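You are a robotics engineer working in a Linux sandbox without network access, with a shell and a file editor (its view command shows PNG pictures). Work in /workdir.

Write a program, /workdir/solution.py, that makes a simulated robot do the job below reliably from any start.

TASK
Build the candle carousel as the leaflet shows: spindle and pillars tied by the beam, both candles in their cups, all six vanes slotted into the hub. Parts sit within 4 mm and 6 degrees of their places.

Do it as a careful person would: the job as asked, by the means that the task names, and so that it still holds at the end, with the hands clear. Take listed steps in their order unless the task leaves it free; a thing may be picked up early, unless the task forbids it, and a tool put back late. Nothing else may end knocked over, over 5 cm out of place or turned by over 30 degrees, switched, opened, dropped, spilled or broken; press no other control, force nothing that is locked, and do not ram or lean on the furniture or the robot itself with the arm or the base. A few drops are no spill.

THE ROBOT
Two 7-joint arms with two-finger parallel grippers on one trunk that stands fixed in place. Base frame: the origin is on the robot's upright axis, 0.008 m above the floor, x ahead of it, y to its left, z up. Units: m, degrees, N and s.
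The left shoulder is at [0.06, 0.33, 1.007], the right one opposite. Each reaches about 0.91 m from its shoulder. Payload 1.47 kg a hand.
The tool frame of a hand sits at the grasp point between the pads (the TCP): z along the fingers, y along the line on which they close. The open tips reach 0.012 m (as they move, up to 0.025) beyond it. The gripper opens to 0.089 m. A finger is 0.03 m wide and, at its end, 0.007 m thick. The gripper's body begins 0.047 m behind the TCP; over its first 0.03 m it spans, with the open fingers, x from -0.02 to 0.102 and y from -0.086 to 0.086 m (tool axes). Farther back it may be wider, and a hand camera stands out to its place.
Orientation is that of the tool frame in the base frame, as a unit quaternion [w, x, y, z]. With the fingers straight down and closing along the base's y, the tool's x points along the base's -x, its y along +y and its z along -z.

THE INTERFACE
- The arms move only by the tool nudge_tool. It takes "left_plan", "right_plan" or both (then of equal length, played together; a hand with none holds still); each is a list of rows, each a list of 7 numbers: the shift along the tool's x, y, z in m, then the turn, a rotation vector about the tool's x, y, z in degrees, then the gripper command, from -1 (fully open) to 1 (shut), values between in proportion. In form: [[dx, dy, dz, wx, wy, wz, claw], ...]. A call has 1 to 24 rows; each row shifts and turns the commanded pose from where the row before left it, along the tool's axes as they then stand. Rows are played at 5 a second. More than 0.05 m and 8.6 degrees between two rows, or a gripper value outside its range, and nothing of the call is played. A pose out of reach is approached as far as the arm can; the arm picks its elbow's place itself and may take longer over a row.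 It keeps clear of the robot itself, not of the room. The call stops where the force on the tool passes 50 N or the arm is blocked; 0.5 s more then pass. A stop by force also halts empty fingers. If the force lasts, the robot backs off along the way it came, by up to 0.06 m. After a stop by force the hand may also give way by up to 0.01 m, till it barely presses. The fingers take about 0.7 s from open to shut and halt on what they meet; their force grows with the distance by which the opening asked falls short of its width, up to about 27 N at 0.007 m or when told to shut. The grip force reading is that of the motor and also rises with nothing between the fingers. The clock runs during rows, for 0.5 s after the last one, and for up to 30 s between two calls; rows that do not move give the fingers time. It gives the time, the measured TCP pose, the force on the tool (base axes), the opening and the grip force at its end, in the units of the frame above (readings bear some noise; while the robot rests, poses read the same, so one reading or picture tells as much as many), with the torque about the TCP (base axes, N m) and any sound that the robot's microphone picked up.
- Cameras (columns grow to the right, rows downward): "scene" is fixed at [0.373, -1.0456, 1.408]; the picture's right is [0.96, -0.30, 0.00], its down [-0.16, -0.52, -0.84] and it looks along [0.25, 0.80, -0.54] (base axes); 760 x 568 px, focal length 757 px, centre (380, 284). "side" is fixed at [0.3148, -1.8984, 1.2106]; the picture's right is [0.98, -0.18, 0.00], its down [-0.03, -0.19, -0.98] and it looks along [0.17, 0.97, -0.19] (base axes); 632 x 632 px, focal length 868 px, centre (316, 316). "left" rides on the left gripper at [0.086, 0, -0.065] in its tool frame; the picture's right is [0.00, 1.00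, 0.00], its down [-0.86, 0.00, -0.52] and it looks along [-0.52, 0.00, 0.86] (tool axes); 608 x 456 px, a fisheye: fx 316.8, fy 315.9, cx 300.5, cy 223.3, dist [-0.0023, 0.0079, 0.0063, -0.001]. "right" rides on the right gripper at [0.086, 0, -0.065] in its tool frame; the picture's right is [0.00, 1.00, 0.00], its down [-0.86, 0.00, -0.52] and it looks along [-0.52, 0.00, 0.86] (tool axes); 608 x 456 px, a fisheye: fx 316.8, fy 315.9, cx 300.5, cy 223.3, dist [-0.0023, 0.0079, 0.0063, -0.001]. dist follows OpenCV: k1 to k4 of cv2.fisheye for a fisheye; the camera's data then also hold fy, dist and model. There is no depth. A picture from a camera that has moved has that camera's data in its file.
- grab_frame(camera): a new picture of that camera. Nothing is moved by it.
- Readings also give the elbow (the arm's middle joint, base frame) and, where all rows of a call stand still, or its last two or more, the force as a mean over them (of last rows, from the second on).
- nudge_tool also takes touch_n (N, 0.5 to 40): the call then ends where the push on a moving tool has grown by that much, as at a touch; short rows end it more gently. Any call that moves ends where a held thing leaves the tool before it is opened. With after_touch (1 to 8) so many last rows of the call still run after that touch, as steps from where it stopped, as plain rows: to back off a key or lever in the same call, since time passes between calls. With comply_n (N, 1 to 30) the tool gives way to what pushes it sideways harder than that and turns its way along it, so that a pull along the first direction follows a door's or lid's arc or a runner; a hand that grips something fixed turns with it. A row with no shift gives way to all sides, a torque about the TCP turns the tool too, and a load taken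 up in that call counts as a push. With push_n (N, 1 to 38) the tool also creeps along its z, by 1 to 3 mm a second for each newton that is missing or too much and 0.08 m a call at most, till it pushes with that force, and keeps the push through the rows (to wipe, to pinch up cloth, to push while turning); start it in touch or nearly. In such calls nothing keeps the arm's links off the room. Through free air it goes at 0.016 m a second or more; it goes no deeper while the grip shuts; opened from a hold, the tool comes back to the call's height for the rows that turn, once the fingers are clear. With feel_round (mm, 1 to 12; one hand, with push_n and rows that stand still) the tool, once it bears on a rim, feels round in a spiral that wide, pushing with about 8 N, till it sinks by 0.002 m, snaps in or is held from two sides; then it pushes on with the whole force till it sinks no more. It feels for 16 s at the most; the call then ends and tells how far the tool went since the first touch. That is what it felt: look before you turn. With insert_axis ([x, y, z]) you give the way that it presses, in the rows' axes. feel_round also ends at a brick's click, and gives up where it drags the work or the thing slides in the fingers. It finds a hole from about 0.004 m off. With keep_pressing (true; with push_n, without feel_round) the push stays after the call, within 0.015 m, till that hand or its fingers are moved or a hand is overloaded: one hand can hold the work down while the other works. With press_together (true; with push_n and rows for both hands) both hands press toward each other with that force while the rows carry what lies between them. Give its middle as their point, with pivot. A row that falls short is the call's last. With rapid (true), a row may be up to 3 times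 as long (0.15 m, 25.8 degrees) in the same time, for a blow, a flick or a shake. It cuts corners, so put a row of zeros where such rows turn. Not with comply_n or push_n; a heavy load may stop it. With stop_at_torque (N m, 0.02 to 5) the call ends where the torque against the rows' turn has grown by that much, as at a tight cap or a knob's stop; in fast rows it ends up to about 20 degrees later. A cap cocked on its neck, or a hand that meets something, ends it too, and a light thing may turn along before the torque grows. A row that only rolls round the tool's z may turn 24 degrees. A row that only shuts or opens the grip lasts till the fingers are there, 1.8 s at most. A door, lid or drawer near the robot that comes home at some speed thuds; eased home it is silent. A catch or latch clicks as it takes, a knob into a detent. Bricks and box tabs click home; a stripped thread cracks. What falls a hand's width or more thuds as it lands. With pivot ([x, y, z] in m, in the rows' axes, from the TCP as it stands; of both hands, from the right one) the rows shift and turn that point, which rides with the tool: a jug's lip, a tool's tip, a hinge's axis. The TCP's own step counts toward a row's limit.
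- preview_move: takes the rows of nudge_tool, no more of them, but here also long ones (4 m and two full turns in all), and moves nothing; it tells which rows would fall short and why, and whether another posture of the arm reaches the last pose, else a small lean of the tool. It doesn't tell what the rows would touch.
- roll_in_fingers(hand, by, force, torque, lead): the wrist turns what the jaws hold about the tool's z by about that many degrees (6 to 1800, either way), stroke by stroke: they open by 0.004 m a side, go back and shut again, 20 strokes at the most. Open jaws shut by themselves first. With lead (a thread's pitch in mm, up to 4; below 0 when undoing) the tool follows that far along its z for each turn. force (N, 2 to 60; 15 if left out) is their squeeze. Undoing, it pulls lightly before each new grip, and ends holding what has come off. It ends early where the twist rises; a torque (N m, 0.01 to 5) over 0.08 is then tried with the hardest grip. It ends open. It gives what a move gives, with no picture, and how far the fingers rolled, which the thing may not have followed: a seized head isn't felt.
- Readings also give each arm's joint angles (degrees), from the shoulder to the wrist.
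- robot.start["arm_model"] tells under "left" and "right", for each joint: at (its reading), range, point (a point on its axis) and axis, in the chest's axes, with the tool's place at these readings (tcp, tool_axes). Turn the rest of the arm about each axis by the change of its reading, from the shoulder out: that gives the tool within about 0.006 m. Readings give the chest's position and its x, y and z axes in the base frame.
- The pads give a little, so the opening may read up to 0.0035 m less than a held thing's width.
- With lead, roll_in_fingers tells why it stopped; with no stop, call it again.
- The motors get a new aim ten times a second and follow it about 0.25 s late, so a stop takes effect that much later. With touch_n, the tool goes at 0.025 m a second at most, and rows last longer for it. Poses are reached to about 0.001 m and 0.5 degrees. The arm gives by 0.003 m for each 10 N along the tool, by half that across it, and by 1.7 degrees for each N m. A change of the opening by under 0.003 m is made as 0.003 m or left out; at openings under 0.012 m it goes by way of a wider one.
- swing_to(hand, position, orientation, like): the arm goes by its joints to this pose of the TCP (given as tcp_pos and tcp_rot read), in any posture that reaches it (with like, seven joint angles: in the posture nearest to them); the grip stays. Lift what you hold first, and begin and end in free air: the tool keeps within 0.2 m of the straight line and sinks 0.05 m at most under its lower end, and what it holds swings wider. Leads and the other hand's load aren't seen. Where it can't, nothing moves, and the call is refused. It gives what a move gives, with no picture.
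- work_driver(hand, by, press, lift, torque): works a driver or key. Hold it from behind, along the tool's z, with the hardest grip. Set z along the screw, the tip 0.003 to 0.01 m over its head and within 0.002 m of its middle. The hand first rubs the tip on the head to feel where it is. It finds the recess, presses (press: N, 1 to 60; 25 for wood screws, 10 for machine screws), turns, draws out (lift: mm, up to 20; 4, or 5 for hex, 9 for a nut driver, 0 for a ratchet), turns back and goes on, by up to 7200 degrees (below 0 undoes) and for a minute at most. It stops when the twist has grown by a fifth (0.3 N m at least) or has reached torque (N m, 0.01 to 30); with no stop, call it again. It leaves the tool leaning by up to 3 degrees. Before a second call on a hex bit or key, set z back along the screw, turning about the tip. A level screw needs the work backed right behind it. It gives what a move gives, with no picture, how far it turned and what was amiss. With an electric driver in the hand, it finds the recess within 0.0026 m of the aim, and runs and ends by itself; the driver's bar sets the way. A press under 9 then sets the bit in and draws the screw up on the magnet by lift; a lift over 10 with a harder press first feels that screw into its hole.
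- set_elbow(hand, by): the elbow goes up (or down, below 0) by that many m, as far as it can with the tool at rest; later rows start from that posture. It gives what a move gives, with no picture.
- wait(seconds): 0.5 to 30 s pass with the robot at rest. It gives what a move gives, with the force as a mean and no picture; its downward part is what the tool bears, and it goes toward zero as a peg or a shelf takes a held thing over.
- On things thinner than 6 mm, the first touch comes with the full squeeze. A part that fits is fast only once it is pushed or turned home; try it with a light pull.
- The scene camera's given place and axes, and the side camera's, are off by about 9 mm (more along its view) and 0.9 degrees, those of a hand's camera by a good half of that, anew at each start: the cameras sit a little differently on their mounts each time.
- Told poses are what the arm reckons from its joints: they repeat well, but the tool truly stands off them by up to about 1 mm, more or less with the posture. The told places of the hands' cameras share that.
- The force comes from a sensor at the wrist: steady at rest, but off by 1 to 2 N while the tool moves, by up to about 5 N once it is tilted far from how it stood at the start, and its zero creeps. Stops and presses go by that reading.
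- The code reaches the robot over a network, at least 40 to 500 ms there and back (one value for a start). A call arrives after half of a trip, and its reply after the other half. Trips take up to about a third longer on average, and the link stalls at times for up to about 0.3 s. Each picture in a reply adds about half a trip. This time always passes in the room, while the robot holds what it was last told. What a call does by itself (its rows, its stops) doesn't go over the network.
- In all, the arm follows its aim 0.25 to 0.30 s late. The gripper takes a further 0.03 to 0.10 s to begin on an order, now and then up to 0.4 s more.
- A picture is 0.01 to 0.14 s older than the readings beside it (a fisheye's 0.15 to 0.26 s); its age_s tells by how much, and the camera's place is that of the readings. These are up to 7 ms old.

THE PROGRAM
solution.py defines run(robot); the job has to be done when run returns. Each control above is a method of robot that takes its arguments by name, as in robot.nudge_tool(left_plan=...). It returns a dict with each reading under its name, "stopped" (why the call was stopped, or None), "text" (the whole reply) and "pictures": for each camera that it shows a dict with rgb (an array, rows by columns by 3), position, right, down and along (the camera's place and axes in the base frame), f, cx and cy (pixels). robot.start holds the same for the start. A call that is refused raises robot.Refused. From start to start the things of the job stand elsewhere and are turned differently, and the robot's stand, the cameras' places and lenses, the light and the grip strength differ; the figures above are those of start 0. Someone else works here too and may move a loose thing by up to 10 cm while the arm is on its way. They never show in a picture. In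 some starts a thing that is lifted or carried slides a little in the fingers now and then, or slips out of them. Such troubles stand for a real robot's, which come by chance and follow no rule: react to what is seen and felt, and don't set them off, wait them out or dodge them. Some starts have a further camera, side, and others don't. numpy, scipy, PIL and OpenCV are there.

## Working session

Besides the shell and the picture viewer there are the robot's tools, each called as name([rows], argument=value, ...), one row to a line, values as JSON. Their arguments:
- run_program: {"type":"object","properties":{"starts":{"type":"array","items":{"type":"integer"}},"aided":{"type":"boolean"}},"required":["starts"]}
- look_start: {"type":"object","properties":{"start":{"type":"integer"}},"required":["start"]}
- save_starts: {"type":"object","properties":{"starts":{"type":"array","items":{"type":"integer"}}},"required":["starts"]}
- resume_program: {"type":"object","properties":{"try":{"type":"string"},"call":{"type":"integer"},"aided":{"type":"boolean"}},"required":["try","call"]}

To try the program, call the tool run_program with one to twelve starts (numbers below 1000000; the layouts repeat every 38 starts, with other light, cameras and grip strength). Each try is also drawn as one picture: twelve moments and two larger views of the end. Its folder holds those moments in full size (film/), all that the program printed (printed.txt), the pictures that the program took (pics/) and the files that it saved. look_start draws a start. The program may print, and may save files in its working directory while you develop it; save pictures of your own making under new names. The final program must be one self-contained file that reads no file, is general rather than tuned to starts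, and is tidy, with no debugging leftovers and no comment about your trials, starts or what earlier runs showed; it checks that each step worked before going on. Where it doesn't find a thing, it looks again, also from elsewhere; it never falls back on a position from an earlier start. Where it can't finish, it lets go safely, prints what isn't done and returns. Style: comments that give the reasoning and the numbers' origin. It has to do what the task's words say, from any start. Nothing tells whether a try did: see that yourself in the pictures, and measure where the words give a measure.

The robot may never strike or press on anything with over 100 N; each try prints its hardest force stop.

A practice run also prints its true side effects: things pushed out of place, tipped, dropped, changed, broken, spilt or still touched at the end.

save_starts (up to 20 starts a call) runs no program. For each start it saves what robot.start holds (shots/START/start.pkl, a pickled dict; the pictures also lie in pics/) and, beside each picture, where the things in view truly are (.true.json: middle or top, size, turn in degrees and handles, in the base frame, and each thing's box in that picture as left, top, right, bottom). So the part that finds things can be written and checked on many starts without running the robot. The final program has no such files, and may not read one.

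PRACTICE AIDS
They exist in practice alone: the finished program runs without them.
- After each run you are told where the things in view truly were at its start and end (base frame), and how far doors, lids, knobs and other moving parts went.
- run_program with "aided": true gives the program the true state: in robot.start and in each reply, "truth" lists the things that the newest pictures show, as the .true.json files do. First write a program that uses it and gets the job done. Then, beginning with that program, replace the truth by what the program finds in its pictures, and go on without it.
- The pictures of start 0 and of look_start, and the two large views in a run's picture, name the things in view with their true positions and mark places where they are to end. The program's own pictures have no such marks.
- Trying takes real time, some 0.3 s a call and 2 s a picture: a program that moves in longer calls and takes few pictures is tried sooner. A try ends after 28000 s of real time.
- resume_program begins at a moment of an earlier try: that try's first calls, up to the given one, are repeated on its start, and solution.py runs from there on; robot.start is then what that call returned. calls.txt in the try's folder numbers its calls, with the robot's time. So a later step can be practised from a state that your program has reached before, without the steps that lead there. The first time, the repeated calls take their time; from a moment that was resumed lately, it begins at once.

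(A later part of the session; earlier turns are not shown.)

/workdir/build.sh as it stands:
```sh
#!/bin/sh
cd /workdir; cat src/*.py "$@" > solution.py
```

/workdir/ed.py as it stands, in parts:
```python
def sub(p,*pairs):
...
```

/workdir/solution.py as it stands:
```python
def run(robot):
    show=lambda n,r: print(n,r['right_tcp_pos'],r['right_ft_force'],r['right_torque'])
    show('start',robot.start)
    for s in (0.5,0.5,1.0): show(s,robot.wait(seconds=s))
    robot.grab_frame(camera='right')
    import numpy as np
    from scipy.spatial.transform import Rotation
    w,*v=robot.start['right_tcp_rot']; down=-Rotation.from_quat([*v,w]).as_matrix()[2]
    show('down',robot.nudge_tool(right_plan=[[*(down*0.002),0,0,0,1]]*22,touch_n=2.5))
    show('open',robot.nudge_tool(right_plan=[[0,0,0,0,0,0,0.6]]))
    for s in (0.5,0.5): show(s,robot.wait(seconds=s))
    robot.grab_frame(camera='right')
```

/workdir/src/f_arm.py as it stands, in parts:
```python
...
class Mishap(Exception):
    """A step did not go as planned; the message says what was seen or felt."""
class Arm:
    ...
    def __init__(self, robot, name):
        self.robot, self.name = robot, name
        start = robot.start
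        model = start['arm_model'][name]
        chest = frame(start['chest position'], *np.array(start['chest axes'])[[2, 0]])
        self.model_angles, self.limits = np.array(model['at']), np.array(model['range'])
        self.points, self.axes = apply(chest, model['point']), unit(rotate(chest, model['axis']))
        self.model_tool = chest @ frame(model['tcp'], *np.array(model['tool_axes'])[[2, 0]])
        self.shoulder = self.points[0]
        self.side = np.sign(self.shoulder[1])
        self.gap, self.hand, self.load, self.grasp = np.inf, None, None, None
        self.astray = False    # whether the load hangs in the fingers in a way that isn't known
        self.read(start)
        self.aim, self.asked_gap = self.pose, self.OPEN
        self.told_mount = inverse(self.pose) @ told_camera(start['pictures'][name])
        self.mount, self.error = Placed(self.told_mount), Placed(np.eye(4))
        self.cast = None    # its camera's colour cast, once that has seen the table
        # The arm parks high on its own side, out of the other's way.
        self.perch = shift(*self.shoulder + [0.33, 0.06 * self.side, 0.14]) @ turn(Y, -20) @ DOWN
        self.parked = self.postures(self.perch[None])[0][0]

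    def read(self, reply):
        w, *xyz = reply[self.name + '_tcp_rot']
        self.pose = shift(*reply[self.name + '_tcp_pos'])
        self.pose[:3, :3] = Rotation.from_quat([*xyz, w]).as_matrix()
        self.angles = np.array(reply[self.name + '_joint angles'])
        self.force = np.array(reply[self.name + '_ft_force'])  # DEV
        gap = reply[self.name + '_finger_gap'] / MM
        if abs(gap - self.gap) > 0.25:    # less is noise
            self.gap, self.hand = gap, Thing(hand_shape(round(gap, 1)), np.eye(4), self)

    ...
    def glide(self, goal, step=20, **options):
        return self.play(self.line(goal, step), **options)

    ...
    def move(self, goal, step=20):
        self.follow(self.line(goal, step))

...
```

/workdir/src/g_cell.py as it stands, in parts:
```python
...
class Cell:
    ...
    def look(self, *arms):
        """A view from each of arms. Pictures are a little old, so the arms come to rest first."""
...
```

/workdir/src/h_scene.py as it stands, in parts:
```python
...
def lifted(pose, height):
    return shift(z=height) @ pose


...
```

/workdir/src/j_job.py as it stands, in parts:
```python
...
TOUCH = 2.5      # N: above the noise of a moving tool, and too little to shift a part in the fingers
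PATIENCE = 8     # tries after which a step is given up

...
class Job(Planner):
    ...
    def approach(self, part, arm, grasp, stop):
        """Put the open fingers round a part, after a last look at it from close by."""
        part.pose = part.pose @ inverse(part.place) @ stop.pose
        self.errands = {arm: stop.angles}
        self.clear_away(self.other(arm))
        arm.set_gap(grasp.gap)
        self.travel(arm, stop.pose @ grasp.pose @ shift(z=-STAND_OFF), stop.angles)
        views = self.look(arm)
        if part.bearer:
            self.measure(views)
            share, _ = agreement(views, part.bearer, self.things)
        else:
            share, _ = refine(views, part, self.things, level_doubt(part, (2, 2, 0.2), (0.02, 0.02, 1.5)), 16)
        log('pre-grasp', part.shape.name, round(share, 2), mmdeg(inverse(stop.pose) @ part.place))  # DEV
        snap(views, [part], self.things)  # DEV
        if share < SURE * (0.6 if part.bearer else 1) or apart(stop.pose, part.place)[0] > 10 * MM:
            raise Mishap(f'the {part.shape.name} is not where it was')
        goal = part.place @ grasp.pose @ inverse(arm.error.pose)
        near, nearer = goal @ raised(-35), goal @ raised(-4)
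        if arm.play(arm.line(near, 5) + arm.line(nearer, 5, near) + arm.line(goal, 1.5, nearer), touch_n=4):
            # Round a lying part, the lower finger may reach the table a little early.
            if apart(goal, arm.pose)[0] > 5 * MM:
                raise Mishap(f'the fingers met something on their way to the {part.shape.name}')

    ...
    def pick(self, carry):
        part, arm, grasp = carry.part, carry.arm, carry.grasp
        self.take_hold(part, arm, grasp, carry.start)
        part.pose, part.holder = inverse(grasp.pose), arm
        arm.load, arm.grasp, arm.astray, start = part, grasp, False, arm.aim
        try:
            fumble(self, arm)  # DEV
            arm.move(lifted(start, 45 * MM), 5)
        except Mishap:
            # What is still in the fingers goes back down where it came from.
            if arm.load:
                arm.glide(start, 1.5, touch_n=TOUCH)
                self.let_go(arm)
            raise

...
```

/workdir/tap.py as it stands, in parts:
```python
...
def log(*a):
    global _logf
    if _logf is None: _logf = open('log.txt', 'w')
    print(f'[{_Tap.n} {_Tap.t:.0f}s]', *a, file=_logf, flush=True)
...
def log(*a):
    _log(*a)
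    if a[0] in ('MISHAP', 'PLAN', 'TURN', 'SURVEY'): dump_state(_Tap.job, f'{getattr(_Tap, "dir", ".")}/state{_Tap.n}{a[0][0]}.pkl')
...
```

```bash
cd /workdir && cat src/i_plan.py; cat tap.py; cat ed.py
```

```text
# ======================================================================================
# Planning: which hand takes which part, how, and where to
# ======================================================================================

STAND_OFF = 55 * MM    # the straight stretch to and from a grasp
DETOUR = 3             # what one more carry counts for; an easy carry costs under 1, an awkward one 4

# A part's pose, labelled so that a grasp fits it as it is, and the arm's posture there.
Stop = collections.namedtuple('Stop', 'cost pose angles')
# One carry. way is the part's pose on its bearer, or None if it is only put down to be taken anew.
Carry = collections.namedtuple('Carry', 'cost part arm grasp start end way')


class Planner(Scene):
    def __init__(self, robot):
        super().__init__(robot)
        self.setbacks = {arm: [] for arm in self.arms}    # postures at which a step has failed

    def efforts(self, arm, poses, gap, skip, near=None):
        """How awkward it is to hold the tool at each of poses and to get there, along the
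        fingers or from above; and the postures."""
        angles, costs = np.zeros((len(poses), 7)), np.full(len(poses), np.inf)
        wrists = poses[:, :3, 3] - arm.WRIST * poses[:, :3, 2]
        left = np.flatnonzero((poses[:, 2, 2] < 0.1) & (length(wrists - arm.shoulder) < 0.74))
        if len(left):
            angles[left], costs[left] = arm.postures(poses[left], near)
        for posture in self.setbacks[arm]:
            costs += 1.5 * (np.abs(angles - posture).max(1) < 12)
        for ends, shares in ((poses @ shift(z=-STAND_OFF), (0, 1, 0.2, 0.55)), (lifted(poses, STAND_OFF), (1, 0.45))):
            there = angles.copy()
            for share in shares:
                left = np.flatnonzero(np.isfinite(costs))
                if not len(left):
                    break
                if share == 1:
                    there[left], short = arm.solve(ends[left], angles[left], 8)
                    costs[left] += np.where(short < 1 * MM, arm.strain(there[left]) / 4, np.inf)
                stations, postures = ((a + share * (b - a))[left] for a, b in ((poses, ends), (angles, there)))
                rivals = [self.other(arm).parked] * (share == 1)
                room = self.clearances(arm, stations, postures, gap, None, skip, rivals)
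                costs[left] += 0.3 * crowding(room, 20 * MM)
        return costs, angles

    def stops(self, part, poses, labels, arm, grasp):
        """For each of the part's poses, the easiest Stop among its labels."""
        poses = (np.array(poses)[:, None] @ np.array(labels)).reshape(-1, 4, 4)
        costs, angles = self.efforts(arm, poses @ grasp.pose, grasp.gap, [part])
        best = costs.reshape(-1, len(labels)).argmin(1) + np.arange(0, len(poses), len(labels))
        return [Stop(costs[i], poses[i], angles[i]) for i in best]

    def holds(self, part):
        """The (arm, grasp, Stop) by which a part can be taken where it is."""
        if part.holder:
            return [(part.holder, part.holder.grasp, Stop(0.0, part.place, part.holder.angles))]
        holds = [(arm, grasp, self.stops(part, [part.pose], SYMMETRIES[part.shape], arm, grasp)[0])
                 for arm, grasp in itertools.product(self.arms, GRASPS[part.shape])]
        return sorted((hold for hold in holds if np.isfinite(hold[2].cost)),
                      key=lambda hold: hold[1].cost + hold[2].cost)

    def seating(self, part, ways, arm, grasp):
        """The easiest Stop with the part in one of ways, and that way."""
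        bearer = self.bearer_for(part.shape).place
        stop, = self.stops(part, [bearer], ways, arm, grasp)
        return stop if grasp.firm else stop._replace(cost=np.inf), inverse(bearer) @ stop.pose

    def direct(self, parts, ways):
        """The easiest Carry of any of parts into one of ways, or None."""
        best, least = None, np.inf
        for part in parts:
            for arm, grasp, start in self.holds(part):
                if grasp.firm and grasp.cost + start.cost < least:
                    end, way = self.seating(part, ways, arm, grasp)
                    if grasp.cost + start.cost + end.cost < least:
                        least = grasp.cost + start.cost + end.cost
                        best = Carry(least, part, arm, grasp, start, end, way)
        return best

    def free_spots(self, part, count=2):
        """Places on the table with room all round, not far from the part or from both arms."""
        spots = np.array([(x, y, self.table.height + 10 * MM)
                          for x in np.arange(0.3, 0.75, 0.02) for y in np.arange(-0.6, 0.61, 0.02)])
        room = np.min([thing.shape.distance(apply(inverse(thing.place), spots))
                       for thing in self.standing() if thing is not part]
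                      + [[self.table.room(spot) for spot in spots]], 0)
        scores = (np.minimum(room, 0.11) - 0.04 * length(spots - part.place[:3, 3])
                  - 0.1 * length(spots[:, :2] - [0.45, 0]))
        scores[room < min(part.shape.radius, 0.07) + 10 * MM] = -np.inf
        for _ in range(count):
            if np.isfinite(scores.max()):
                spot = spots[scores.argmax()]
                scores[length(spots - spot) < 0.2] = -np.inf
                yield spot[:2]

    def layovers(self, part):
        """Poses in which the part could be put down."""
        return [shift(*spot, self.table.height) @ turn(Z, yaw) @ shift(*-apply(rest, part.shape.middle)[:2]) @ rest
                for spot in self.free_spots(part) for rest, period in LAYOVERS[part.shape]
                for yaw in np.arange(0, period, 30)]

    def indirect(self, part, ways=None):
        """The first Carry of the easiest chain that puts the part down once or twice on its way
        to one of ways; without ways, of the easiest that just puts it down. Or None."""
        layovers, labels = self.layovers(part), SYMMETRIES[part.shape]
        if not layovers:
            return None
        onward = np.zeros(len(layovers))
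        if not ways:
            # Fingers that reach past the part keep it from being laid quite down.
            layovers = [lifted(pose, 15 * MM) for pose in layovers]
        else:
            holds = list(itertools.product(self.arms, GRASPS[part.shape]))
            there = np.array([[stop.cost + grasp.cost / 2 for stop in self.stops(part, layovers, labels, arm, grasp)]
                              for arm, grasp in holds])
            seats = np.array([self.seating(part, ways, arm, grasp)[0].cost + grasp.cost / 2 for arm, grasp in holds])
            onward = (there + seats[:, None]).min(0)
            onward = np.minimum(onward, DETOUR + (there + (there + onward).min(1, keepdims=True)).min(0))
        carries = [Carry(grasp.cost + start.cost + end.cost + more, part, arm, grasp, start, end, None)
                   for arm, grasp, start in self.holds(part)
                   for end, more in zip(self.stops(part, layovers, labels, arm, grasp), onward)]
        return min((carry for carry in carries if np.isfinite(carry.cost)), key=lambda carry: carry.cost, default=None)

    def about_spindle(self, angle):
        return self.base.pose @ turn(Z, angle) @ inverse(self.base.pose)

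    def stroke(self, angles):
        """The easiest way to turn the hub by one of angles with a vane for a handle:
        (cost, vane, arm, grasp, Stop, angle), or None."""
        rotor, strokes = self.with_borne(self.seated(HUB)[0]), []
        free = [arm for arm in self.arms if not arm.load]
        for vane, arm, grasp, angle in itertools.product(self.seated(VANE), free, HANDLES, angles):
            arc = np.array([self.about_spindle(part_way) for part_way in np.linspace(0, angle, 5)])
            poses = arc @ vane.place @ grasp.pose
            # Rows can't take the arm from one kind of posture to another.
            costs, postures = self.efforts(arm, poses, grasp.gap, rotor, arm.postures(poses[2:3])[0][0])
            if np.isfinite(costs.max()) and np.abs(np.diff(postures, axis=0)).max() < 15 + abs(angle) / 2:
                # With the wrist nearly straight, the tool strays from the arc by up to 5 mm.
                cost = costs.max() + grasp.cost + abs(angle) / 200 + ramp(np.abs(postures[:, 5]).min(), 15, 0)
                strokes.append((cost, vane, arm, grasp, Stop(costs[0], vane.place, postures[0]), angle))
        return min(strokes, key=lambda stroke: stroke[0], default=None)


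# ---- dev only ----
import pickle as _pk, time as _time, traceback as _tb
_run = run
_logf = None
def log(*a):
    global _logf
    if _logf is None: _logf = open('log.txt', 'w')
    print(f'[{_Tap.n} {_Tap.t:.0f}s]', *a, file=_logf, flush=True)
def mmdeg(T): return untwist(T)*[1e3,1e3,1e3,57.3,57.3,57.3]
class _Tap:
    n = 0; t = 0
    def __init__(s, r):
        s.start = dict(r.start); s.start['pictures'] = dict(r.start.get('pictures') or {})
        for n in ('left', 'right'):
            if n not in s.start['pictures']: s.start['pictures'][n] = r.grab_frame(camera=n)['pictures'][n]
        s._r = r; s.Refused = r.Refused; s._f = open('tape.pkl', 'wb'); _pk.dump(s.start, s._f); s.truth = r.start.get('truth')
    def __getattr__(s, name):
        def call(**k):
            _Tap.n += 1
            try: rep = getattr(s._r, name)(**k)
            except s.Refused as e:
                _pk.dump((name, k, str(e)), s._f); s._f.flush(); log('REFUSED', name, e); raise
            c = dict(rep); c['pictures'] = {n: {a: b for a, b in p.items() if a != 'rgb'} for n, p in rep.get('pictures', {}).items()}
            _pk.dump((name, k, c), s._f); s._f.flush(); _Tap.t = rep.get('t', _Tap.t); s.truth = rep.get('truth'); s.last = rep
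            return rep
        return call
def run(robot):
    np.set_printoptions(precision=2, suppress=True, linewidth=200)
    t0 = _time.time()
    try: _run(_Tap(robot))
    except Exception: log(_tb.format_exc()); print(_tb.format_exc()[-400:])
    log('END real', round(_time.time() - t0), 'cpu', round(_time.process_time()))
def snap(views, things, others):
    ims = []
    for view in views:
        im = cv2.resize(view.picture['rgb'][..., ::-1], None, fx=3, fy=3, interpolation=cv2.INTER_CUBIC)
        for t in trace_all([view], things, others, 2):
            pl, cl = t.nearest_edges(np.zeros(t.count))
            for q, e, c in zip(view.pixels(apply(view.place(t.thing), t.points)), pl, cl):
                cv2.circle(im, tuple(int(v) for v in np.round((q * 3 + 1) * 16)), 22, (0,255,0) if abs(e) < .5 and c > .2 else (0,255,255) if abs(e) < 1 and c > .1 else (255,0,255), -1, cv2.LINE_AA, 4)
        ims.append(im)
    cv2.imwrite(f'snap{_Tap.n:03d}.jpg', np.hstack(ims), [1, 85])
    cs = [np.clip(v.pixels(v.place(things[-1])[:3, 3]) * 3, 320, [1824 - 320, 1368 - 320]).astype(int) for v in views]
    cv2.imwrite(f'zoom{_Tap.n:03d}.jpg', np.hstack([im[y-300:y+300, x-300:x+300] for im, (x, y) in zip(ims, cs)]), [1, 92])
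def dump_state(job, name):
    arms = job.arms; T = list(job.things)
    T += [x for x in [job.base, job.leaflet] if x and x not in T]
    d = dict(n=len(job.things), things=[(t.shape.name, t.pose, arms.index(t.holder) if t.holder else None, T.index(t.bearer) if t.bearer in T else None) for t in T],
             arms=[dict(pose=a.pose, angles=a.angles, gap=a.gap, aim=a.aim, asked_gap=a.asked_gap, mount=a.mount.pose, error=a.error.pose, load=T.index(a.load) if a.load in T else None,
                        grasp=GRASPS[a.load.shape].index(a.grasp) if a.load and a.grasp in GRASPS[a.load.shape] else None) for a in arms],
             table=(job.table.height, job.table.outline), sway=job.sway)
    _pk.dump(d, open(name, 'wb'))
_init = Job.__init__
def _keep(self, robot): _Tap.job = self; _init(self, robot)
Job.__init__ = _keep
_log = log
def log(*a):
    _log(*a)
    if a[0] in ('MISHAP', 'PLAN', 'TURN', 'SURVEY'): dump_state(_Tap.job, f'{getattr(_Tap, "dir", ".")}/state{_Tap.n}{a[0][0]}.pkl')
def fumble(*a): pass
def sub(p,*pairs):
    import glob
    p=glob.glob('/workdir/src/'+p+'*')[0]; s=open(p).read()
    for a,b in zip(pairs[::2],pairs[1::2]):
        if isinstance(a,tuple):
            assert s.count(a[0])==1,(p,a[0],s.count(a[0])); i=s.index(a[0]); j=s.index(a[1],i+1) if a[1] else len(s); s=s[:i]+b+s[j:]
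        else:
            assert s.count(a)==1,(p,a,s.count(a)); s=s.replace(a,b)
    open(p,'w').write(s)
```

```bash
cd /workdir && python - <<'E'
from ed import sub
sub('f_', """        self.read(start)
        self.aim,""", """        self.read(start)
        self.tare = self.weight
        self.aim,""",
"""        self.force = np.array(reply[self.name + '_ft_force'])  # DEV
""", """        self.weight = -reply[self.name + '_ft_force'][2]
        self.force = np.array(reply[self.name + '_ft_force'])  # DEV
""")
sub('j_', """PATIENCE = 8 """, """HEAVY = 1.7      # N: a part weighs 0.7 N at most, a plank in which it may stick over 2 N
PATIENCE = 8 """,
"""        views = self.look(arm)
        if part.bearer:
""", """        views = self.look(arm)
        arm.tare = arm.weight    # the sensor's zero shifts with the hand's tilt
        if part.bearer:
""",
"""            arm.move(lifted(start, 45 * MM), 5)
""", """            arm.move(lifted(start, 45 * MM), 5)
            log('weight', round(arm.weight - arm.tare, 1))  # DEV
            if arm.weight - arm.tare > HEAVY:
                raise Mishap(f'something came up with the {part.shape.name}')
""",
"arm.glide(start, 1.5, touch_n=TOUCH)", "arm.glide(start, 1.5, touch_n=TOUCH + min(max(arm.weight - arm.tare, 0), 5))")
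E
cat > ex12.py <<'E'

_run2 = run
def run(robot):
    w,*v=robot.start['right_tcp_rot']; down=-Rotation.from_quat([*v,w]).as_matrix()[2]
    show=lambda n,r: (print(n,r['right_tcp_pos'],r['right_ft_force'],r['right_torque'], r['stopped']), r)[1]
    show('down',robot.nudge_tool(right_plan=[[*(down*0.0015),0,0,0,1]]*24,touch_n=5.1))
    show('down',robot.nudge_tool(right_plan=[[*(down*0.0015),0,0,0,1]]*6,touch_n=5.1))
    show('open',robot.nudge_tool(right_plan=[[0,0,0,0,0,0,0.6]]))
    r=show('back',robot.nudge_tool(right_plan=[[0,0,-d/1000,0,0,0,0.6] for d in (3,4,6,9,14,19)]))
    class W:
        def __getattr__(s,n): return getattr(robot,n)
    o=W(); o.start={**robot.start, **r}
    _run2(o)
E
./build.sh tap.py ex12.py && python -m py_compile solution.py
```

```text
(no output)
```

resume_program(try="038_start138", call=346)

```text
start 138: the program ran to its end; ended at 1327 s after 351 calls; force stops 0; side effects: none; picture: runs/040_start138/film.png
truly, at the start (base frame, m): carousel base middle [0.682, 0.046, 0.762], turned -178.0 degrees; carousel spindle middle [0.782, 0.402, 0.843], turned -137.0 degrees; carousel pillar middle [0.678, 0.376, 0.836], turned 2.0 degrees; carousel candle middle [0.68, 0.286, 0.784], turned 2.0 degrees; carousel pillar middle [0.679, 0.331, 0.836], turned 2.0 degrees; carousel candle middle [0.681, 0.241, 0.784], turned 2.0 degrees; carousel beam middle [0.514, 0.404, 0.749], turned -45.0 degrees; carousel hub middle [0.498, -0.137, 0.754], turned -49.0 degrees; carousel vane middle [0.778, -0.142, 0.761], turned 163.0 degrees; carousel vane middle [0.764, -0.186, 0.761], turned 163.0 degrees; carousel vane middle [0.751, -0.229, 0.761], turned 163.0 degrees; carousel vane middle [0.737, -0.273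, 0.761], turned 163.0 degrees; carousel vane middle [0.582, -0.294, 0.75], turned 72.0 degrees; carousel vane middle [0.71, -0.361, 0.761], turned 163.0 degrees
truly, at the end (base frame, m): carousel base middle [0.682, 0.045, 0.762], turned -179.0 degrees; carousel spindle middle [0.682, 0.045, 0.863], turned -130.0 degrees; carousel pillar middle [0.75, 0.047, 0.847], turned 3.0 degrees; carousel candle middle [0.68, 0.116, 0.799], turned -26.0 degrees; carousel pillar middle [0.614, 0.044, 0.847], turned -27.0 degrees; carousel candle middle [0.684, -0.026, 0.799], turned 63.0 degrees; carousel beam middle [0.682, 0.045, 0.923], turned 1.0 degrees; carousel hub middle [0.681, 0.044, 0.958], turned 3.0 degrees; carousel vane middle [0.618, 0.041, 0.961], turned -177.0 degrees; carousel vane middle [0.71, 0.1, 0.962], turned 63.0 degrees; carousel vane middle [0.744, 0.047, 0.962], turned 3.0 degrees; carousel vane middle [0.653, -0.012, 0.96], turned -117.0 degrees; carousel vane middle [0.647, 0.097, 0.961], turned 123.0 degrees; carousel vane middle [0.715, -0.009, 0.961], turned -57.0 degrees
down [0.7973, -0.1488, 0.7967] [0.0, -1.4, -0.9] [0.1, -0.15, 0.12] None
down [0.7971, -0.1484, 0.7881] [-0.4, -1.4, 0.5] [0.13, -0.12, 0.14] None
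open [0.7967, -0.1482, 0.786] [-0.6, -0.7, -0.4] [0.12, -0.09, 0.12] None
back [0.7642, -0.1387, 0.83] [-0.6, -1.5, -1.0] [0.14, -0.13, 0.14] None
The carousel is built.
```

```bash
cd /workdir && grep -h weight runs/040_start138/log.txt; ./build.sh tap.py && python -m py_compile solution.py
```

```text
[53 764s] weight 0.3
[107 868s] weight 0.0
[166 991s] weight 0.3
[198 1057s] weight 0.2
[243 1146s] weight 0.2
[289 1240s] weight 0.7
```

run_program(starts=[146,147,148,149,150,151,152,153,154,155,156,157])

```text
start 146: the program ran to its end; ended at 1434 s after 714 calls; force stops 0; side effects: none; picture: runs/041_start146/film.png
truly, at the start (base frame, m): carousel base middle [0.492, 0.091, 0.769], turned 1.0 degrees; carousel spindle middle [0.625, 0.496, 0.838], turned -141.0 degrees; carousel pillar middle [0.584, 0.406, 0.843], turned 29.0 degrees; carousel candle middle [0.628, 0.327, 0.791], turned 29.0 degrees; carousel pillar middle [0.606, 0.366, 0.843], turned 29.0 degrees; carousel candle middle [0.651, 0.288, 0.791], turned 29.0 degrees; carousel beam middle [0.395, 0.428, 0.756], turned -5.0 degrees; carousel hub middle [0.39, -0.08, 0.761], turned 72.0 degrees; carousel vane middle [0.529, -0.051, 0.768], turned -177.0 degrees; carousel vane middle [0.531, -0.096, 0.768], turned -177.0 degrees; carousel vane middle [0.534, -0.142, 0.768], turned -177.0 degrees; carousel vane middle [0.537, -0.188, 0.768], turned -177.0 degrees; carousel vane middle [0.369, -0.295, 0.756], turned -162.0 degrees; carousel vane middle [0.542, -0.28, 0.768], turned -177.0 degrees; carousel parts block middle [0.592, 0.393, 0.761], turned -61.0 degrees; vane rail middle [0.592, -0.162, 0.763], turned -177.0 degrees
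truly, at the end (base frame, m): carousel base middle [0.492, 0.091, 0.769], turned 1.0 degrees; carousel spindle middle [0.491, 0.091, 0.87], turned 172.0 degrees; carousel pillar middle [0.424, 0.09, 0.854], turned -29.0 degrees; carousel candle middle [0.493, 0.02, 0.806], turned -119.0 degrees; carousel pillar middle [0.559, 0.093, 0.854], turned 166.0 degrees; carousel candle middle [0.49, 0.162, 0.806], turned -14.0 degrees; carousel beam middle [0.492, 0.091, 0.93], turned 1.0 degrees; carousel hub middle [0.491, 0.09, 0.965], turned -119.0 degrees; carousel vane middle [0.523, 0.036, 0.968], turned -59.0 degrees; carousel vane middle [0.428, 0.089, 0.968], turned -179.0 degrees; carousel vane middle [0.554, 0.091, 0.968], turned 1.0 degrees; carousel vane middle [0.458, 0.144, 0.968], turned 121.0 degrees; carousel vane middle [0.521, 0.145, 0.968], turned 61.0 degrees; carousel vane middle [0.46, 0.035, 0.967], turned -119.0 degrees; carousel parts block middle [0.591, 0.392, 0.761], turned -61.0 degrees
beam 1 of 1: the beam slipped out of the left hand
beam 1 of 1: the beam did not stay as it was put down
vane 6 of 6: stopped in row 6 (right hand): the force on the tool changed by as much as was asked; the commanded pose now lies on the row's line, as far along as the tool got
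The carousel is built.

start 147: the program ran to its end; ended at 1714 s after 872 calls; force stops 0; side effects: none; picture: runs/041_start147/film.png
truly, at the start (base frame, m): carousel base middle [0.685, -0.072, 0.766], turned -96.0 degrees; carousel spindle middle [0.686, 0.395, 0.834], turned 60.0 degrees; carousel pillar middle [0.72, 0.214, 0.84], turned -6.0 degrees; carousel candle middle [0.711, 0.124, 0.788], turned -6.0 degrees; carousel pillar middle [0.716, 0.169, 0.84], turned -6.0 degrees; carousel candle middle [0.707, 0.08, 0.788], turned -6.0 degrees; carousel beam middle [0.493, 0.276, 0.753], turned 108.0 degrees; carousel hub middle [0.513, -0.192, 0.758], turned 115.0 degrees; carousel vane middle [0.688, -0.265, 0.765], turned -173.0 degrees; carousel vane middle [0.693, -0.311, 0.765], turned -173.0 degrees; carousel vane middle [0.699, -0.356, 0.765], turned -173.0 degrees; carousel vane middle [0.704, -0.402, 0.765], turned -173.0 degrees; carousel vane middle [0.545, -0.38, 0.753], turned -93.0 degrees; carousel vane middle [0.599, -0.492, 0.753], turned 86.0 degrees; carousel parts block middle [0.719, 0.199, 0.758], turned -96.0 degrees
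truly, at the end (base frame, m): carousel base middle [0.685, -0.072, 0.766], turned -96.0 degrees; carousel spindle middle [0.685, -0.072, 0.867], turned -139.0 degrees; carousel pillar middle [0.692, -0.004, 0.851], turned 59.0 degrees; carousel candle middle [0.614, -0.065, 0.803], turned -26.0 degrees; carousel pillar middle [0.678, -0.14, 0.851], turned -14.0 degrees; carousel candle middle [0.756, -0.079, 0.803], turned 70.0 degrees; carousel beam middle [0.685, -0.072, 0.927], turned 84.0 degrees; carousel hub middle [0.685, -0.073, 0.962], turned 23.0 degrees; carousel vane middle [0.634, -0.035, 0.965], turned 143.0 degrees; carousel vane middle [0.677, -0.135, 0.964], turned -97.0 degrees; carousel vane middle [0.627, -0.098, 0.965], turned -157.0 degrees; carousel vane middle [0.735, -0.11, 0.965], turned -37.0 degrees; carousel vane middle [0.742, -0.048, 0.965], turned 23.0 degrees; carousel vane middle [0.692, -0.01, 0.965], turned 83.0 degrees
hub 1 of 1: the fingers met something on their way to the hub
vane 4 of 6: the vane slipped out of the right hand
The carousel is built.

start 148: the program ran to its end; ended at 1072 s after 601 calls; force stops 0; side effects: none; picture: runs/041_start148/film.png
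truly, at the start (base frame, m): carousel base middle [0.439, -0.007, 0.753], turned -162.0 degrees; carousel spindle middle [0.528, 0.357, 0.834], turned -154.0 degrees; carousel pillar middle [0.646, 0.122, 0.827], turned -8.0 degrees; carousel candle middle [0.633, 0.033, 0.775], turned -8.0 degrees; carousel pillar middle [0.64, 0.077, 0.827], turned -8.0 degrees; carousel candle middle [0.627, -0.012, 0.775], turned -8.0 degrees; carousel beam middle [0.454, 0.176, 0.74], turned 4.0 degrees; carousel hub middle [0.474, -0.195, 0.745], turned -115.0 degrees; carousel vane middle [0.586, -0.227, 0.752], turned -174.0 degrees; carousel vane middle [0.591, -0.273, 0.752], turned -174.0 degrees; carousel vane middle [0.596, -0.318, 0.752], turned -174.0 degrees; carousel vane middle [0.601, -0.364, 0.752], turned -174.0 degrees; carousel vane middle [0.606, -0.41, 0.752], turned -174.0 degrees; carousel vane middle [0.505, -0.522, 0.741], turned 50.0 degrees; vane rail middle [0.655, -0.335, 0.747], turned -174.0 degrees; carousel parts block middle [0.644, 0.107, 0.745], turned -98.0 degrees
truly, at the end (base frame, m): carousel base middle [0.439, -0.007, 0.753], turned -162.0 degrees; carousel spindle middle [0.439, -0.006, 0.854], turned 162.0 degrees; carousel pillar middle [0.375, -0.027, 0.838], turned 144.0 degrees; carousel candle middle [0.461, -0.074, 0.79], turned -133.0 degrees; carousel pillar middle [0.504, 0.014, 0.838], turned 146.0 degrees; carousel candle middle [0.418, 0.061, 0.79], turned -50.0 degrees; carousel beam middle [0.44, -0.006, 0.914], turned 17.0 degrees; carousel hub middle [0.439, -0.006, 0.949], turned 77.0 degrees; carousel vane middle [0.425, -0.067, 0.952], turned -103.0 degrees; carousel vane middle [0.394, 0.037, 0.952],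 turned 137.0 degrees; carousel vane middle [0.5, 0.012, 0.952], turned 17.0 degrees; carousel vane middle [0.379, -0.024, 0.952], turned -163.0 degrees; carousel vane middle [0.454, 0.055, 0.952], turned 77.0 degrees; carousel vane middle [0.485, -0.049, 0.952], turned -43.0 degrees
The carousel is built.

start 149: the program ran to its end; ended at 1138 s after 658 calls; force stops 0; side effects: none; picture: runs/041_start149/film.png
truly, at the start (base frame, m): carousel base middle [0.576, -0.105, 0.764], turned -173.0 degrees; carousel spindle middle [0.752, 0.295, 0.845], turned 159.0 degrees; carousel pillar middle [0.723, 0.19, 0.838], turned 3.0 degrees; carousel candle middle [0.728, 0.1, 0.786], turned 3.0 degrees; carousel pillar middle [0.726, 0.145, 0.838], turned 3.0 degrees; carousel candle middle [0.73, 0.055, 0.786], turned 3.0 degrees; carousel beam middle [0.515, 0.192, 0.752], turned 69.0 degrees; carousel hub middle [0.395, -0.349, 0.756], turned 44.0 degrees; carousel vane middle [0.588, -0.249, 0.764], turned -178.0 degrees; carousel vane middle [0.59, -0.295, 0.764], turned -178.0 degrees; carousel vane middle [0.486, -0.358, 0.752], turned -92.0 degrees; carousel vane middle [0.594, -0.387, 0.764], turned -178.0 degrees; carousel vane middle [0.511, -0.492, 0.752], turned -78.0 degrees; carousel vane middle [0.697, -0.565, 0.752], turned -180.0 degrees; vane rail middle [0.65, -0.362, 0.758], turned -178.0 degrees; candle carousel leaflet middle [0.825, -0.293, 0.878], turned -84.0 degrees
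truly, at the end (base frame, m): carousel base middle [0.576, -0.105, 0.764], turned -173.0 degrees; carousel spindle middle [0.576, -0.105, 0.865], turned 120.0 degrees; carousel pillar middle [0.644, -0.097, 0.849], turned -5.0 degrees; carousel candle middle [0.585, -0.176, 0.801], turned 115.0 degrees; carousel pillar middle [0.509, -0.114, 0.849], turned -20.0 degrees; carousel candle middle [0.567, -0.035, 0.801], turned -20.0 degrees; carousel beam middle [0.577, -0.105, 0.926], turned 8.0 degrees; carousel hub middle [0.576, -0.105, 0.96], turned 66.0 degrees; carousel vane middle [0.638, -0.099, 0.964], turned 6.0 degrees; carousel vane middle [0.55, -0.163, 0.964], turned -114.0 degrees; carousel vane middle [0.601, -0.047, 0.964], turned 66.0 degrees; carousel vane middle [0.539, -0.054, 0.963], turned 126.0 degrees; carousel vane middle [0.513, -0.111, 0.963], turned -174.0 degrees; carousel vane middle [0.613, -0.156, 0.964], turned -54.0 degrees
The carousel is built.

start 150: the program ran to its end; ended at 1719 s after 786 calls; force stops 0; side effects: none; picture: runs/041_start150/film.png
truly, at the start (base frame, m): carousel base middle [0.665, 0.011, 0.75], turned -164.0 degrees; carousel spindle middle [0.593, 0.515, 0.831], turned 19.0 degrees; carousel pillar middle [0.766, 0.358, 0.824], turned -10.0 degrees; carousel candle middle [0.75, 0.27, 0.772], turned -10.0 degrees; carousel pillar middle [0.758, 0.314, 0.824], turned -10.0 degrees; carousel candle middle [0.743, 0.225, 0.772], turned -10.0 degrees; carousel beam middle [0.482, 0.266, 0.738], turned -120.0 degrees; carousel hub middle [0.488, -0.171, 0.742], turned 165.0 degrees; carousel vane middle [0.72, -0.156, 0.749], turned -177.0 degrees; carousel vane middle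 [0.598, -0.196, 0.738], turned -108.0 degrees; carousel vane middle [0.724, -0.248, 0.749], turned -177.0 degrees; carousel vane middle [0.726, -0.294, 0.749], turned -177.0 degrees; carousel vane middle [0.728, -0.34, 0.749], turned -177.0 degrees; carousel vane middle [0.545, -0.326, 0.738], turned -97.0 degrees
truly, at the end (base frame, m): carousel base middle [0.665, 0.011, 0.75], turned -164.0 degrees; carousel spindle middle [0.666, 0.011, 0.851], turned -58.0 degrees; carousel pillar middle [0.6, -0.007, 0.835], turned -42.0 degrees; carousel candle middle [0.647, 0.08, 0.787], turned -40.0 degrees; carousel pillar middle [0.731, 0.029, 0.835], turned -173.0 degrees; carousel candle middle [0.684, -0.057, 0.787], turned -54.0 degrees; carousel beam middle [0.666, 0.011, 0.912], turned -164.0 degrees; carousel hub middle [0.666, 0.012, 0.946], turned -165.0 degrees; carousel vane middle [0.622, 0.057, 0.95], turned 135.0 degrees; carousel vane middle [0.65, -0.049, 0.95], turned -105.0 degrees; carousel vane middle [0.727, 0.028, 0.949], turned 15.0 degrees; carousel vane middle [0.605, -0.004, 0.95], turned -165.0 degrees; carousel vane middle [0.683, 0.072, 0.949], turned 75.0 degrees; carousel vane middle [0.711, -0.033, 0.949], turned -45.0 degrees
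The carousel is built.

start 151: the program ran to its end; ended at 1497 s after 792 calls; force stops 0; side effects: none; picture: runs/041_start151/film.png
truly, at the start (base frame, m): carousel base middle [0.551, 0.011, 0.758], turned -84.0 degrees; carousel spindle middle [0.811, 0.304, 0.839], turned -139.0 degrees; carousel pillar middle [0.602, 0.289, 0.832], turned -1.0 degrees; carousel candle middle [0.6, 0.199, 0.78], turned -1.0 degrees; carousel pillar middle [0.601, 0.244, 0.832], turned -1.0 degrees; carousel candle middle [0.599, 0.154, 0.78], turned -1.0 degrees; carousel beam middle [0.496, 0.221, 0.746], turned -83.0 degrees; carousel hub middle [0.402, -0.182, 0.75], turned -71.0 degrees; carousel vane middle [0.709, -0.156, 0.746], turned 92.0 degrees; carousel vane middle [0.507, -0.155, 0.746], turned 167.0 degrees; carousel vane middle [0.583, -0.275, 0.757], turned -179.0 degrees; carousel vane middle [0.584, -0.321, 0.757], turned -179.0 degrees; carousel vane middle [0.585, -0.367, 0.757], turned -179.0 degrees; carousel vane middle [0.453, -0.397, 0.746], turned 137.0 degrees; carousel parts block middle [0.601, 0.274, 0.751], turned -91.0 degrees; vane rail middle [0.641, -0.297, 0.752], turned -179.0 degrees
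truly, at the end (base frame, m): carousel base middle [0.551, 0.011, 0.758], turned -84.0 degrees; carousel spindle middle [0.551, 0.01, 0.859], turned 178.0 degrees; carousel pillar middle [0.544, 0.078, 0.843], turned -26.0 degrees; carousel candle middle [0.48, 0.004, 0.795], turned -10.0 degrees; carousel pillar middle [0.557, -0.057, 0.843], turned -11.0 degrees; carousel candle middle [0.621, 0.018, 0.795], turned -40.0 degrees; carousel beam middle [0.551, 0.011, 0.92], turned 95.0 degrees; carousel hub middle [0.55, 0.01, 0.954], turned -24.0 degrees; carousel vane middle [0.544, 0.073, 0.957], turned 96.0 degrees; carousel vane middle [0.556, -0.053, 0.957], turned -84.0 degrees; carousel vane middle [0.499, -0.027, 0.957], turned -144.0 degrees; carousel vane middle [0.601, 0.047, 0.958], turned 36.0 degrees; carousel vane middle [0.493, 0.036, 0.957], turned 156.0 degrees; carousel vane middle [0.607, -0.016, 0.958], turned -24.0 degrees
hub 1 of 1: the hub slipped out of the left hand
vane 3 of 6: the vane has shifted in the fingers
The carousel is built.

start 152: the program ran to its end; ended at 1160 s after 655 calls; force stops 0; side effects: none; picture: runs/041_start152/film.png
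truly, at the start (base frame, m): carousel base middle [0.583, -0.128, 0.767], turned 5.0 degrees; carousel spindle middle [0.857, 0.291, 0.848], turned 112.0 degrees; carousel pillar middle [0.688, 0.247, 0.841], turned -2.0 degrees; carousel candle middle [0.685, 0.157, 0.789], turned -2.0 degrees; carousel pillar middle [0.686, 0.202, 0.841], turned -2.0 degrees; carousel candle middle [0.684, 0.112, 0.789], turned -2.0 degrees; carousel beam middle [0.551, 0.228, 0.754], turned 13.0 degrees; carousel hub middle [0.487, -0.302, 0.759], turned 137.0 degrees; carousel vane middle [0.653, -0.303, 0.766], turned 175.0 degrees; carousel vane middle [0.649, -0.349, 0.766], turned 175.0 degrees; carousel vane middle [0.645, -0.395, 0.766], turned 175.0 degrees; carousel vane middle [0.641, -0.441, 0.766], turned 175.0 degrees; carousel vane middle [0.637, -0.486, 0.766], turned 175.0 degrees; carousel vane middle [0.548, -0.473, 0.755], turned 98.0 degrees; vane rail middle [0.7, -0.423, 0.761], turned 175.0 degrees; candle carousel leaflet middle [0.881, -0.412, 0.88], turned -83.0 degrees
truly, at the end (base frame, m): carousel base middle [0.583, -0.128, 0.767], turned 5.0 degrees; carousel spindle middle [0.583, -0.127, 0.868], turned 68.0 degrees; carousel pillar middle [0.651, -0.122, 0.852], turned 18.0 degrees; carousel candle middle [0.578, -0.057, 0.804], turned -27.0 degrees; carousel pillar middle [0.515, -0.133, 0.852], turned -27.0 degrees; carousel candle middle [0.589, -0.198, 0.804], turned -12.0 degrees; carousel beam middle [0.583, -0.128, 0.928], turned 5.0 degrees; carousel hub middle [0.583, -0.127, 0.963], turned -115.0 degrees; carousel vane middle [0.645, -0.121, 0.966], turned 5.0 degrees; carousel vane middle [0.609, -0.07, 0.966], turned 65.0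 degrees; carousel vane middle [0.619, -0.179, 0.966], turned -55.0 degrees; carousel vane middle [0.52, -0.132, 0.966], turned -175.0 degrees; carousel vane middle [0.547, -0.075, 0.966], turned 125.0 degrees; carousel vane middle [0.556, -0.184, 0.966], turned -115.0 degrees
vane 3 of 6: stopped in row 1 (right hand): the force on the tool changed by as much as was asked; the commanded pose now lies on the row's line, as far along as the tool got
The carousel is built.

start 153: the program ran to its end; ended at 1636 s after 834 calls; force stops 0; side effects: none; picture: runs/041_start153/film.png
truly, at the start (base frame, m): carousel base middle [0.661, -0.007, 0.749], turned -97.0 degrees; carousel spindle middle [0.564, 0.476, 0.83], turned 120.0 degrees; carousel pillar middle [0.762, 0.313, 0.823], turned -26.0 degrees; carousel candle middle [0.722, 0.232, 0.771], turned -26.0 degrees; carousel pillar middle [0.742, 0.273, 0.823], turned -26.0 degrees; carousel candle middle [0.702, 0.192, 0.771], turned -26.0 degrees; carousel beam middle [0.555, 0.215, 0.737], turned -111.0 degrees; carousel hub middle [0.485, -0.136, 0.741], turned -126.0 degrees; carousel vane middle [0.608, -0.181, 0.749], turned 173.0 degrees; carousel vane middle [0.603, -0.227, 0.749], turned 173.0 degrees; carousel vane middle [0.597, -0.272, 0.749], turned 173.0 degrees; carousel vane middle [0.592, -0.318, 0.749], turned 173.0 degrees; carousel vane middle [0.586, -0.364, 0.749], turned 173.0 degrees; carousel vane middle [0.431, -0.448, 0.737], turned 32.0 degrees; vane rail middle [0.651, -0.302, 0.743], turned 173.0 degrees
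truly, at the end (base frame, m): carousel base middle [0.661, -0.007, 0.749], turned -97.0 degrees; carousel spindle middle [0.661, -0.007, 0.85], turned 11.0 degrees; carousel pillar middle [0.654, -0.074, 0.835], turned -47.0 degrees; carousel candle middle [0.591, 0.002, 0.786], turned -33.0 degrees; carousel pillar middle [0.669, 0.061, 0.835], turned -124.0 degrees; carousel candle middle [0.732, -0.015, 0.786], turned 43.0 degrees; carousel beam middle [0.662, -0.007, 0.911], turned -96.0 degrees; carousel hub middle [0.661, -0.006, 0.945], turned 83.0 degrees; carousel vane middle [0.718, 0.018, 0.949], turned 23.0 degrees; carousel vane middle [0.711, -0.044, 0.949], turned -37.0 degrees; carousel vane middle [0.61, 0.031, 0.948], turned 143.0 degrees; carousel vane middle [0.603, -0.031, 0.948], turned -157.0 degrees; carousel vane middle [0.668, 0.056, 0.949], turned 83.0 degrees; carousel vane middle [0.653, -0.069, 0.949], turned -97.0 degrees
The carousel is built.

start 154: the program ran to its end; ended at 1310 s after 696 calls; force stops 0; side effects: none; picture: runs/041_start154/film.png
truly, at the start (base frame, m): carousel base middle [0.631, 0.048, 0.761], turned -2.0 degrees; carousel spindle middle [0.587, 0.525, 0.842], turned -73.0 degrees; carousel pillar middle [0.702, 0.339, 0.835], turned 9.0 degrees; carousel candle middle [0.716, 0.25, 0.783], turned 9.0 degrees; carousel pillar middle [0.709, 0.294, 0.835], turned 9.0 degrees; carousel candle middle [0.723, 0.205, 0.783], turned 9.0 degrees; carousel beam middle [0.562, 0.27, 0.749], turned -21.0 degrees; carousel hub middle [0.509, -0.127, 0.753], turned 28.0 degrees; carousel vane middle [0.679, -0.131, 0.76], turned 179.0 degrees; carousel vane middle [0.678, -0.177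, 0.76], turned 179.0 degrees; carousel vane middle [0.678, -0.223, 0.76], turned 179.0 degrees; carousel vane middle [0.817, -0.287, 0.749], turned -82.0 degrees; carousel vane middle [0.677, -0.315, 0.76], turned 179.0 degrees; carousel vane middle [0.555, -0.418, 0.749], turned -49.0 degrees
truly, at the end (base frame, m): carousel base middle [0.631, 0.048, 0.761], turned -2.0 degrees; carousel spindle middle [0.631, 0.048, 0.862], turned -81.0 degrees; carousel pillar middle [0.699, 0.046, 0.846], turned 8.0 degrees; carousel candle middle [0.629, -0.023, 0.798], turned -7.0 degrees; carousel pillar middle [0.563, 0.05, 0.846], turned -22.0 degrees; carousel candle middle [0.633, 0.119, 0.798], turned 143.0 degrees; carousel beam middle [0.632, 0.048, 0.923], turned -2.0 degrees; carousel hub middle [0.631, 0.049, 0.957], turned 177.0 degrees; carousel vane middle [0.603, 0.105, 0.96], turned 117.0 degrees; carousel vane middle [0.569, 0.053, 0.96], turned 177.0 degrees; carousel vane middle [0.666, 0.101, 0.96], turned 57.0 degrees; carousel vane middle [0.597, -0.004, 0.96], turned -123.0 degrees; carousel vane middle [0.66, -0.008, 0.96], turned -63.0 degrees; carousel vane middle [0.694, 0.045, 0.96], turned -3.0 degrees
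beam 1 of 1: the fingers shut to 0.0 mm on the beam
The carousel is built.

start 155: the program ran to its end; ended at 1382 s after 805 calls; force stops 0; side effects: none; picture: runs/041_start155/film.png
truly, at the start (base frame, m): carousel base middle [0.565, 0.042, 0.758], turned -83.0 degrees; carousel spindle middle [0.704, 0.468, 0.839], turned 15.0 degrees; carousel pillar middle [0.555, 0.336, 0.832], turned -5.0 degrees; carousel candle middle [0.546, 0.246, 0.78], turned -5.0 degrees; carousel pillar middle [0.55, 0.291, 0.832], turned -5.0 degrees; carousel candle middle [0.542, 0.201, 0.78], turned -5.0 degrees; carousel beam middle [0.41, 0.287, 0.746], turned 77.0 degrees; carousel hub middle [0.409, -0.138, 0.75], turned 57.0 degrees; carousel vane middle [0.526, -0.16, 0.757], turned 168.0 degrees; carousel vane middle [0.65, -0.234, 0.746], turned -101.0 degrees; carousel vane middle [0.507, -0.25, 0.757], turned 168.0 degrees; carousel vane middle [0.498, -0.295, 0.757], turned 168.0 degrees; carousel vane middle [0.489, -0.34, 0.757], turned 168.0 degrees; carousel vane middle [0.479, -0.385, 0.757], turned 168.0 degrees; vane rail middle [0.558, -0.284, 0.752], turned 168.0 degrees; carousel parts block middle [0.553, 0.321, 0.751], turned -95.0 degrees
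truly, at the end (base frame, m): carousel base middle [0.565, 0.041, 0.758], turned -83.0 degrees; carousel spindle middle [0.565, 0.041, 0.859], turned -17.0 degrees; carousel pillar middle [0.557, 0.109, 0.843], turned -103.0 degrees; carousel candle middle [0.636, 0.05, 0.795], turned -147.0 degrees; carousel pillar middle [0.574, -0.026, 0.843], turned -35.0 degrees; carousel candle middle [0.495, 0.032, 0.795], turned 2.0 degrees; carousel beam middle [0.566, 0.041, 0.92], turned 97.0 degrees; carousel hub middle [0.565, 0.04, 0.954], turned 157.0 degrees; carousel vane middle [0.558, 0.103, 0.958], turned 97.0 degrees; carousel vane middle [0.515, 0.003, 0.957], turned -143.0 degrees; carousel vane middle [0.616, 0.077, 0.958], turned 37.0 degrees; carousel vane middle [0.572, -0.023, 0.957], turned -83.0 degrees; carousel vane middle [0.507, 0.065, 0.958], turned 157.0 degrees; carousel vane middle [0.623, 0.015, 0.957], turned -23.0 degrees; carousel parts block middle [0.553, 0.321, 0.751], turned -95.0 degrees; vane rail middle [0.561, -0.283, 0.752], turned 169.0 degrees
vane 5 of 6: the vane is not where it was
The carousel is built.

start 156: the program ran to its end; ended at 1263 s after 617 calls; force stops 0; side effects: none; picture: runs/041_start156/film.png
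truly, at the start (base frame, m): carousel base middle [0.442, -0.099, 0.764], turned -111.0 degrees; carousel spindle middle [0.709, 0.332, 0.845], turned 34.0 degrees; carousel pillar middle [0.68, 0.096, 0.838], turned 2.0 degrees; carousel candle middle [0.683, 0.007, 0.786], turned 2.0 degrees; carousel pillar middle [0.681, 0.052, 0.838], turned 2.0 degrees; carousel candle middle [0.684, -0.038, 0.786], turned 2.0 degrees; carousel beam middle [0.459, 0.104, 0.751], turned 21.0 degrees; carousel hub middle [0.346, -0.303, 0.756], turned 101.0 degrees; carousel vane middle [0.507, -0.304, 0.763], turned 176.0 degrees; carousel vane middle [0.505, -0.35, 0.763], turned 177.0 degrees; carousel vane middle [0.502, -0.396, 0.763], turned 176.0 degrees; carousel vane middle [0.499, -0.442, 0.763], turned 176.0 degrees; carousel vane middle [0.328, -0.474, 0.751], turned 156.0 degrees; carousel vane middle [0.425, -0.589, 0.751], turned -114.0 degrees; vane rail middle [0.557, -0.422, 0.758], turned 176.0 degrees; candle carousel leaflet middle [0.768, -0.406, 0.877], turned -106.0 degrees
truly, at the end (base frame, m): carousel base middle [0.442, -0.099, 0.764], turned -111.0 degrees; carousel spindle middle [0.442, -0.1, 0.865], turned -17.0 degrees; carousel pillar middle [0.467, -0.036, 0.849], turned -19.0 degrees; carousel candle middle [0.376, -0.074, 0.801], turned -34.0 degrees; carousel pillar middle [0.418, -0.163, 0.849], turned 71.0 degrees; carousel candle middle [0.509, -0.124, 0.801], turned -64.0 degrees; carousel beam middle [0.442, -0.099, 0.925], turned 69.0 degrees; carousel hub middle [0.443, -0.101, 0.96], turned 68.0 degrees; carousel vane middle [0.467, -0.042, 0.963], turned 68.0 degrees; carousel vane middle [0.404, -0.051, 0.963], turned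 128.0 degrees; carousel vane middle [0.381, -0.109, 0.963], turned -172.0 degrees; carousel vane middle [0.482, -0.15, 0.962], turned -52.0 degrees; carousel vane middle [0.505, -0.091, 0.963], turned 8.0 degrees; carousel vane middle [0.42, -0.159, 0.962], turned -112.0 degrees; vane rail middle [0.558, -0.422, 0.758], turned 176.0 degrees
The carousel is built.

start 157: the program ran to its end; ended at 1281 s after 722 calls; force stops 0; side effects: none; picture: runs/041_start157/film.png
truly, at the start (base frame, m): carousel base middle [0.779, 0.126, 0.759], turned 178.0 degrees; carousel spindle middle [0.673, 0.667, 0.84], turned -54.0 degrees; carousel pillar middle [0.689, 0.42, 0.833], turned 0.0 degrees; carousel candle middle [0.689, 0.33, 0.781], turned 0.0 degrees; carousel pillar middle [0.689, 0.375, 0.833], turned 0.0 degrees; carousel candle middle [0.689, 0.285, 0.781], turned 0.0 degrees; carousel beam middle [0.528, 0.484, 0.747], turned -157.0 degrees; carousel hub middle [0.478, -0.036, 0.751], turned 76.0 degrees; carousel vane middle [0.609, 0.16, 0.747], turned -71.0 degrees; carousel vane middle [0.69, -0.13, 0.758], turned -174.0 degrees; carousel vane middle [0.695, -0.176, 0.758], turned -174.0 degrees; carousel vane middle [0.7, -0.221, 0.758], turned -174.0 degrees; carousel vane middle [0.705, -0.267, 0.758], turned -174.0 degrees; carousel vane middle [0.56, -0.225, 0.747], turned 108.0 degrees
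truly, at the end (base frame, m): carousel base middle [0.779, 0.126, 0.759], turned 178.0 degrees; carousel spindle middle [0.779, 0.126, 0.86], turned -108.0 degrees; carousel pillar middle [0.711, 0.128, 0.844], turned -31.0 degrees; carousel candle middle [0.781, 0.197, 0.796], turned 89.0 degrees; carousel pillar middle [0.847, 0.124, 0.844], turned -77.0 degrees; carousel candle middle [0.777, 0.055, 0.796], turned 14.0 degrees; carousel beam middle [0.779, 0.126, 0.921], turned 179.0 degrees; carousel hub middle [0.779, 0.125, 0.955], turned -62.0 degrees; carousel vane middle [0.745, 0.072, 0.958], turned -122.0 degrees; carousel vane middle [0.716, 0.128, 0.958], turned 178.0 degrees; carousel vane middle [0.749, 0.181, 0.959], turned 118.0 degrees; carousel vane middle [0.813, 0.178, 0.959], turned 58.0 degrees; carousel vane middle [0.808, 0.07, 0.958], turned -62.0 degrees; carousel vane middle [0.842, 0.123, 0.958], turned -2.0 degrees
The carousel is built.
```

```bash
cd /workdir && grep -h weight runs/041_*/log.txt | awk '{print $4}' | sort -n | uniq -c | tr '\n' ';'; echo; grep -H MISHAP runs/041_*/log.txt | cut -c1-150; cat lg.sh
```

```text
      3 -0.4;      1 -0.3;      4 -0.2;      9 -0.1;     22 0.0;     21 0.1;     23 0.2;     25 0.3;     14 0.4;     16 0.5;      7 0.6;      6 0.7;      5 0.8;      2 0.9;      3 1.0;      1 1.1;      2 1.2;      1 1.5;
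runs/041_start146/log.txt:[232 471s] MISHAP beam 1 of 1 the beam slipped out of the left hand
runs/041_start146/log.txt:[276 557s] MISHAP beam 1 of 1 the beam did not stay as it was put down
runs/041_start146/log.txt:[603 1240s] MISHAP vane 6 of 6 stopped in row 6 (right hand): the force on the tool changed by as much as was asked; the com
runs/041_start147/log.txt:[337 644s] MISHAP hub 1 of 1 the fingers met something on their way to the hub
runs/041_start147/log.txt:[575 1145s] MISHAP vane 4 of 6 the vane slipped out of the right hand
runs/041_start151/log.txt:[302 532s] MISHAP hub 1 of 1 the hub slipped out of the left hand
runs/041_start151/log.txt:[497 924s] MISHAP vane 3 of 6 the vane has shifted in the fingers
runs/041_start152/log.txt:[396 689s] MISHAP vane 3 of 6 stopped in row 1 (right hand): the force on the tool changed by as much as was asked; the comm
runs/041_start154/log.txt:[230 418s] MISHAP beam 1 of 1 the fingers shut to 0.0 mm on the beam
runs/041_start155/log.txt:[654 1117s] MISHAP vane 5 of 6 the vane is not where it was
#!/bin/sh
# lg.sh RUN a b [pattern]
awk -F'[][ ]' -v a=$2 -v b=$3 '$2>=a && $2<=b' /workdir/runs/$1/log.txt | grep -E "${4:-.}" | grep -v -E "${5:-cand |seat\?|seat!|errors|shares}" | sed -E 's/ +/ /g; s/\[ /[/g' | cut -c1-${W:-190}
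```

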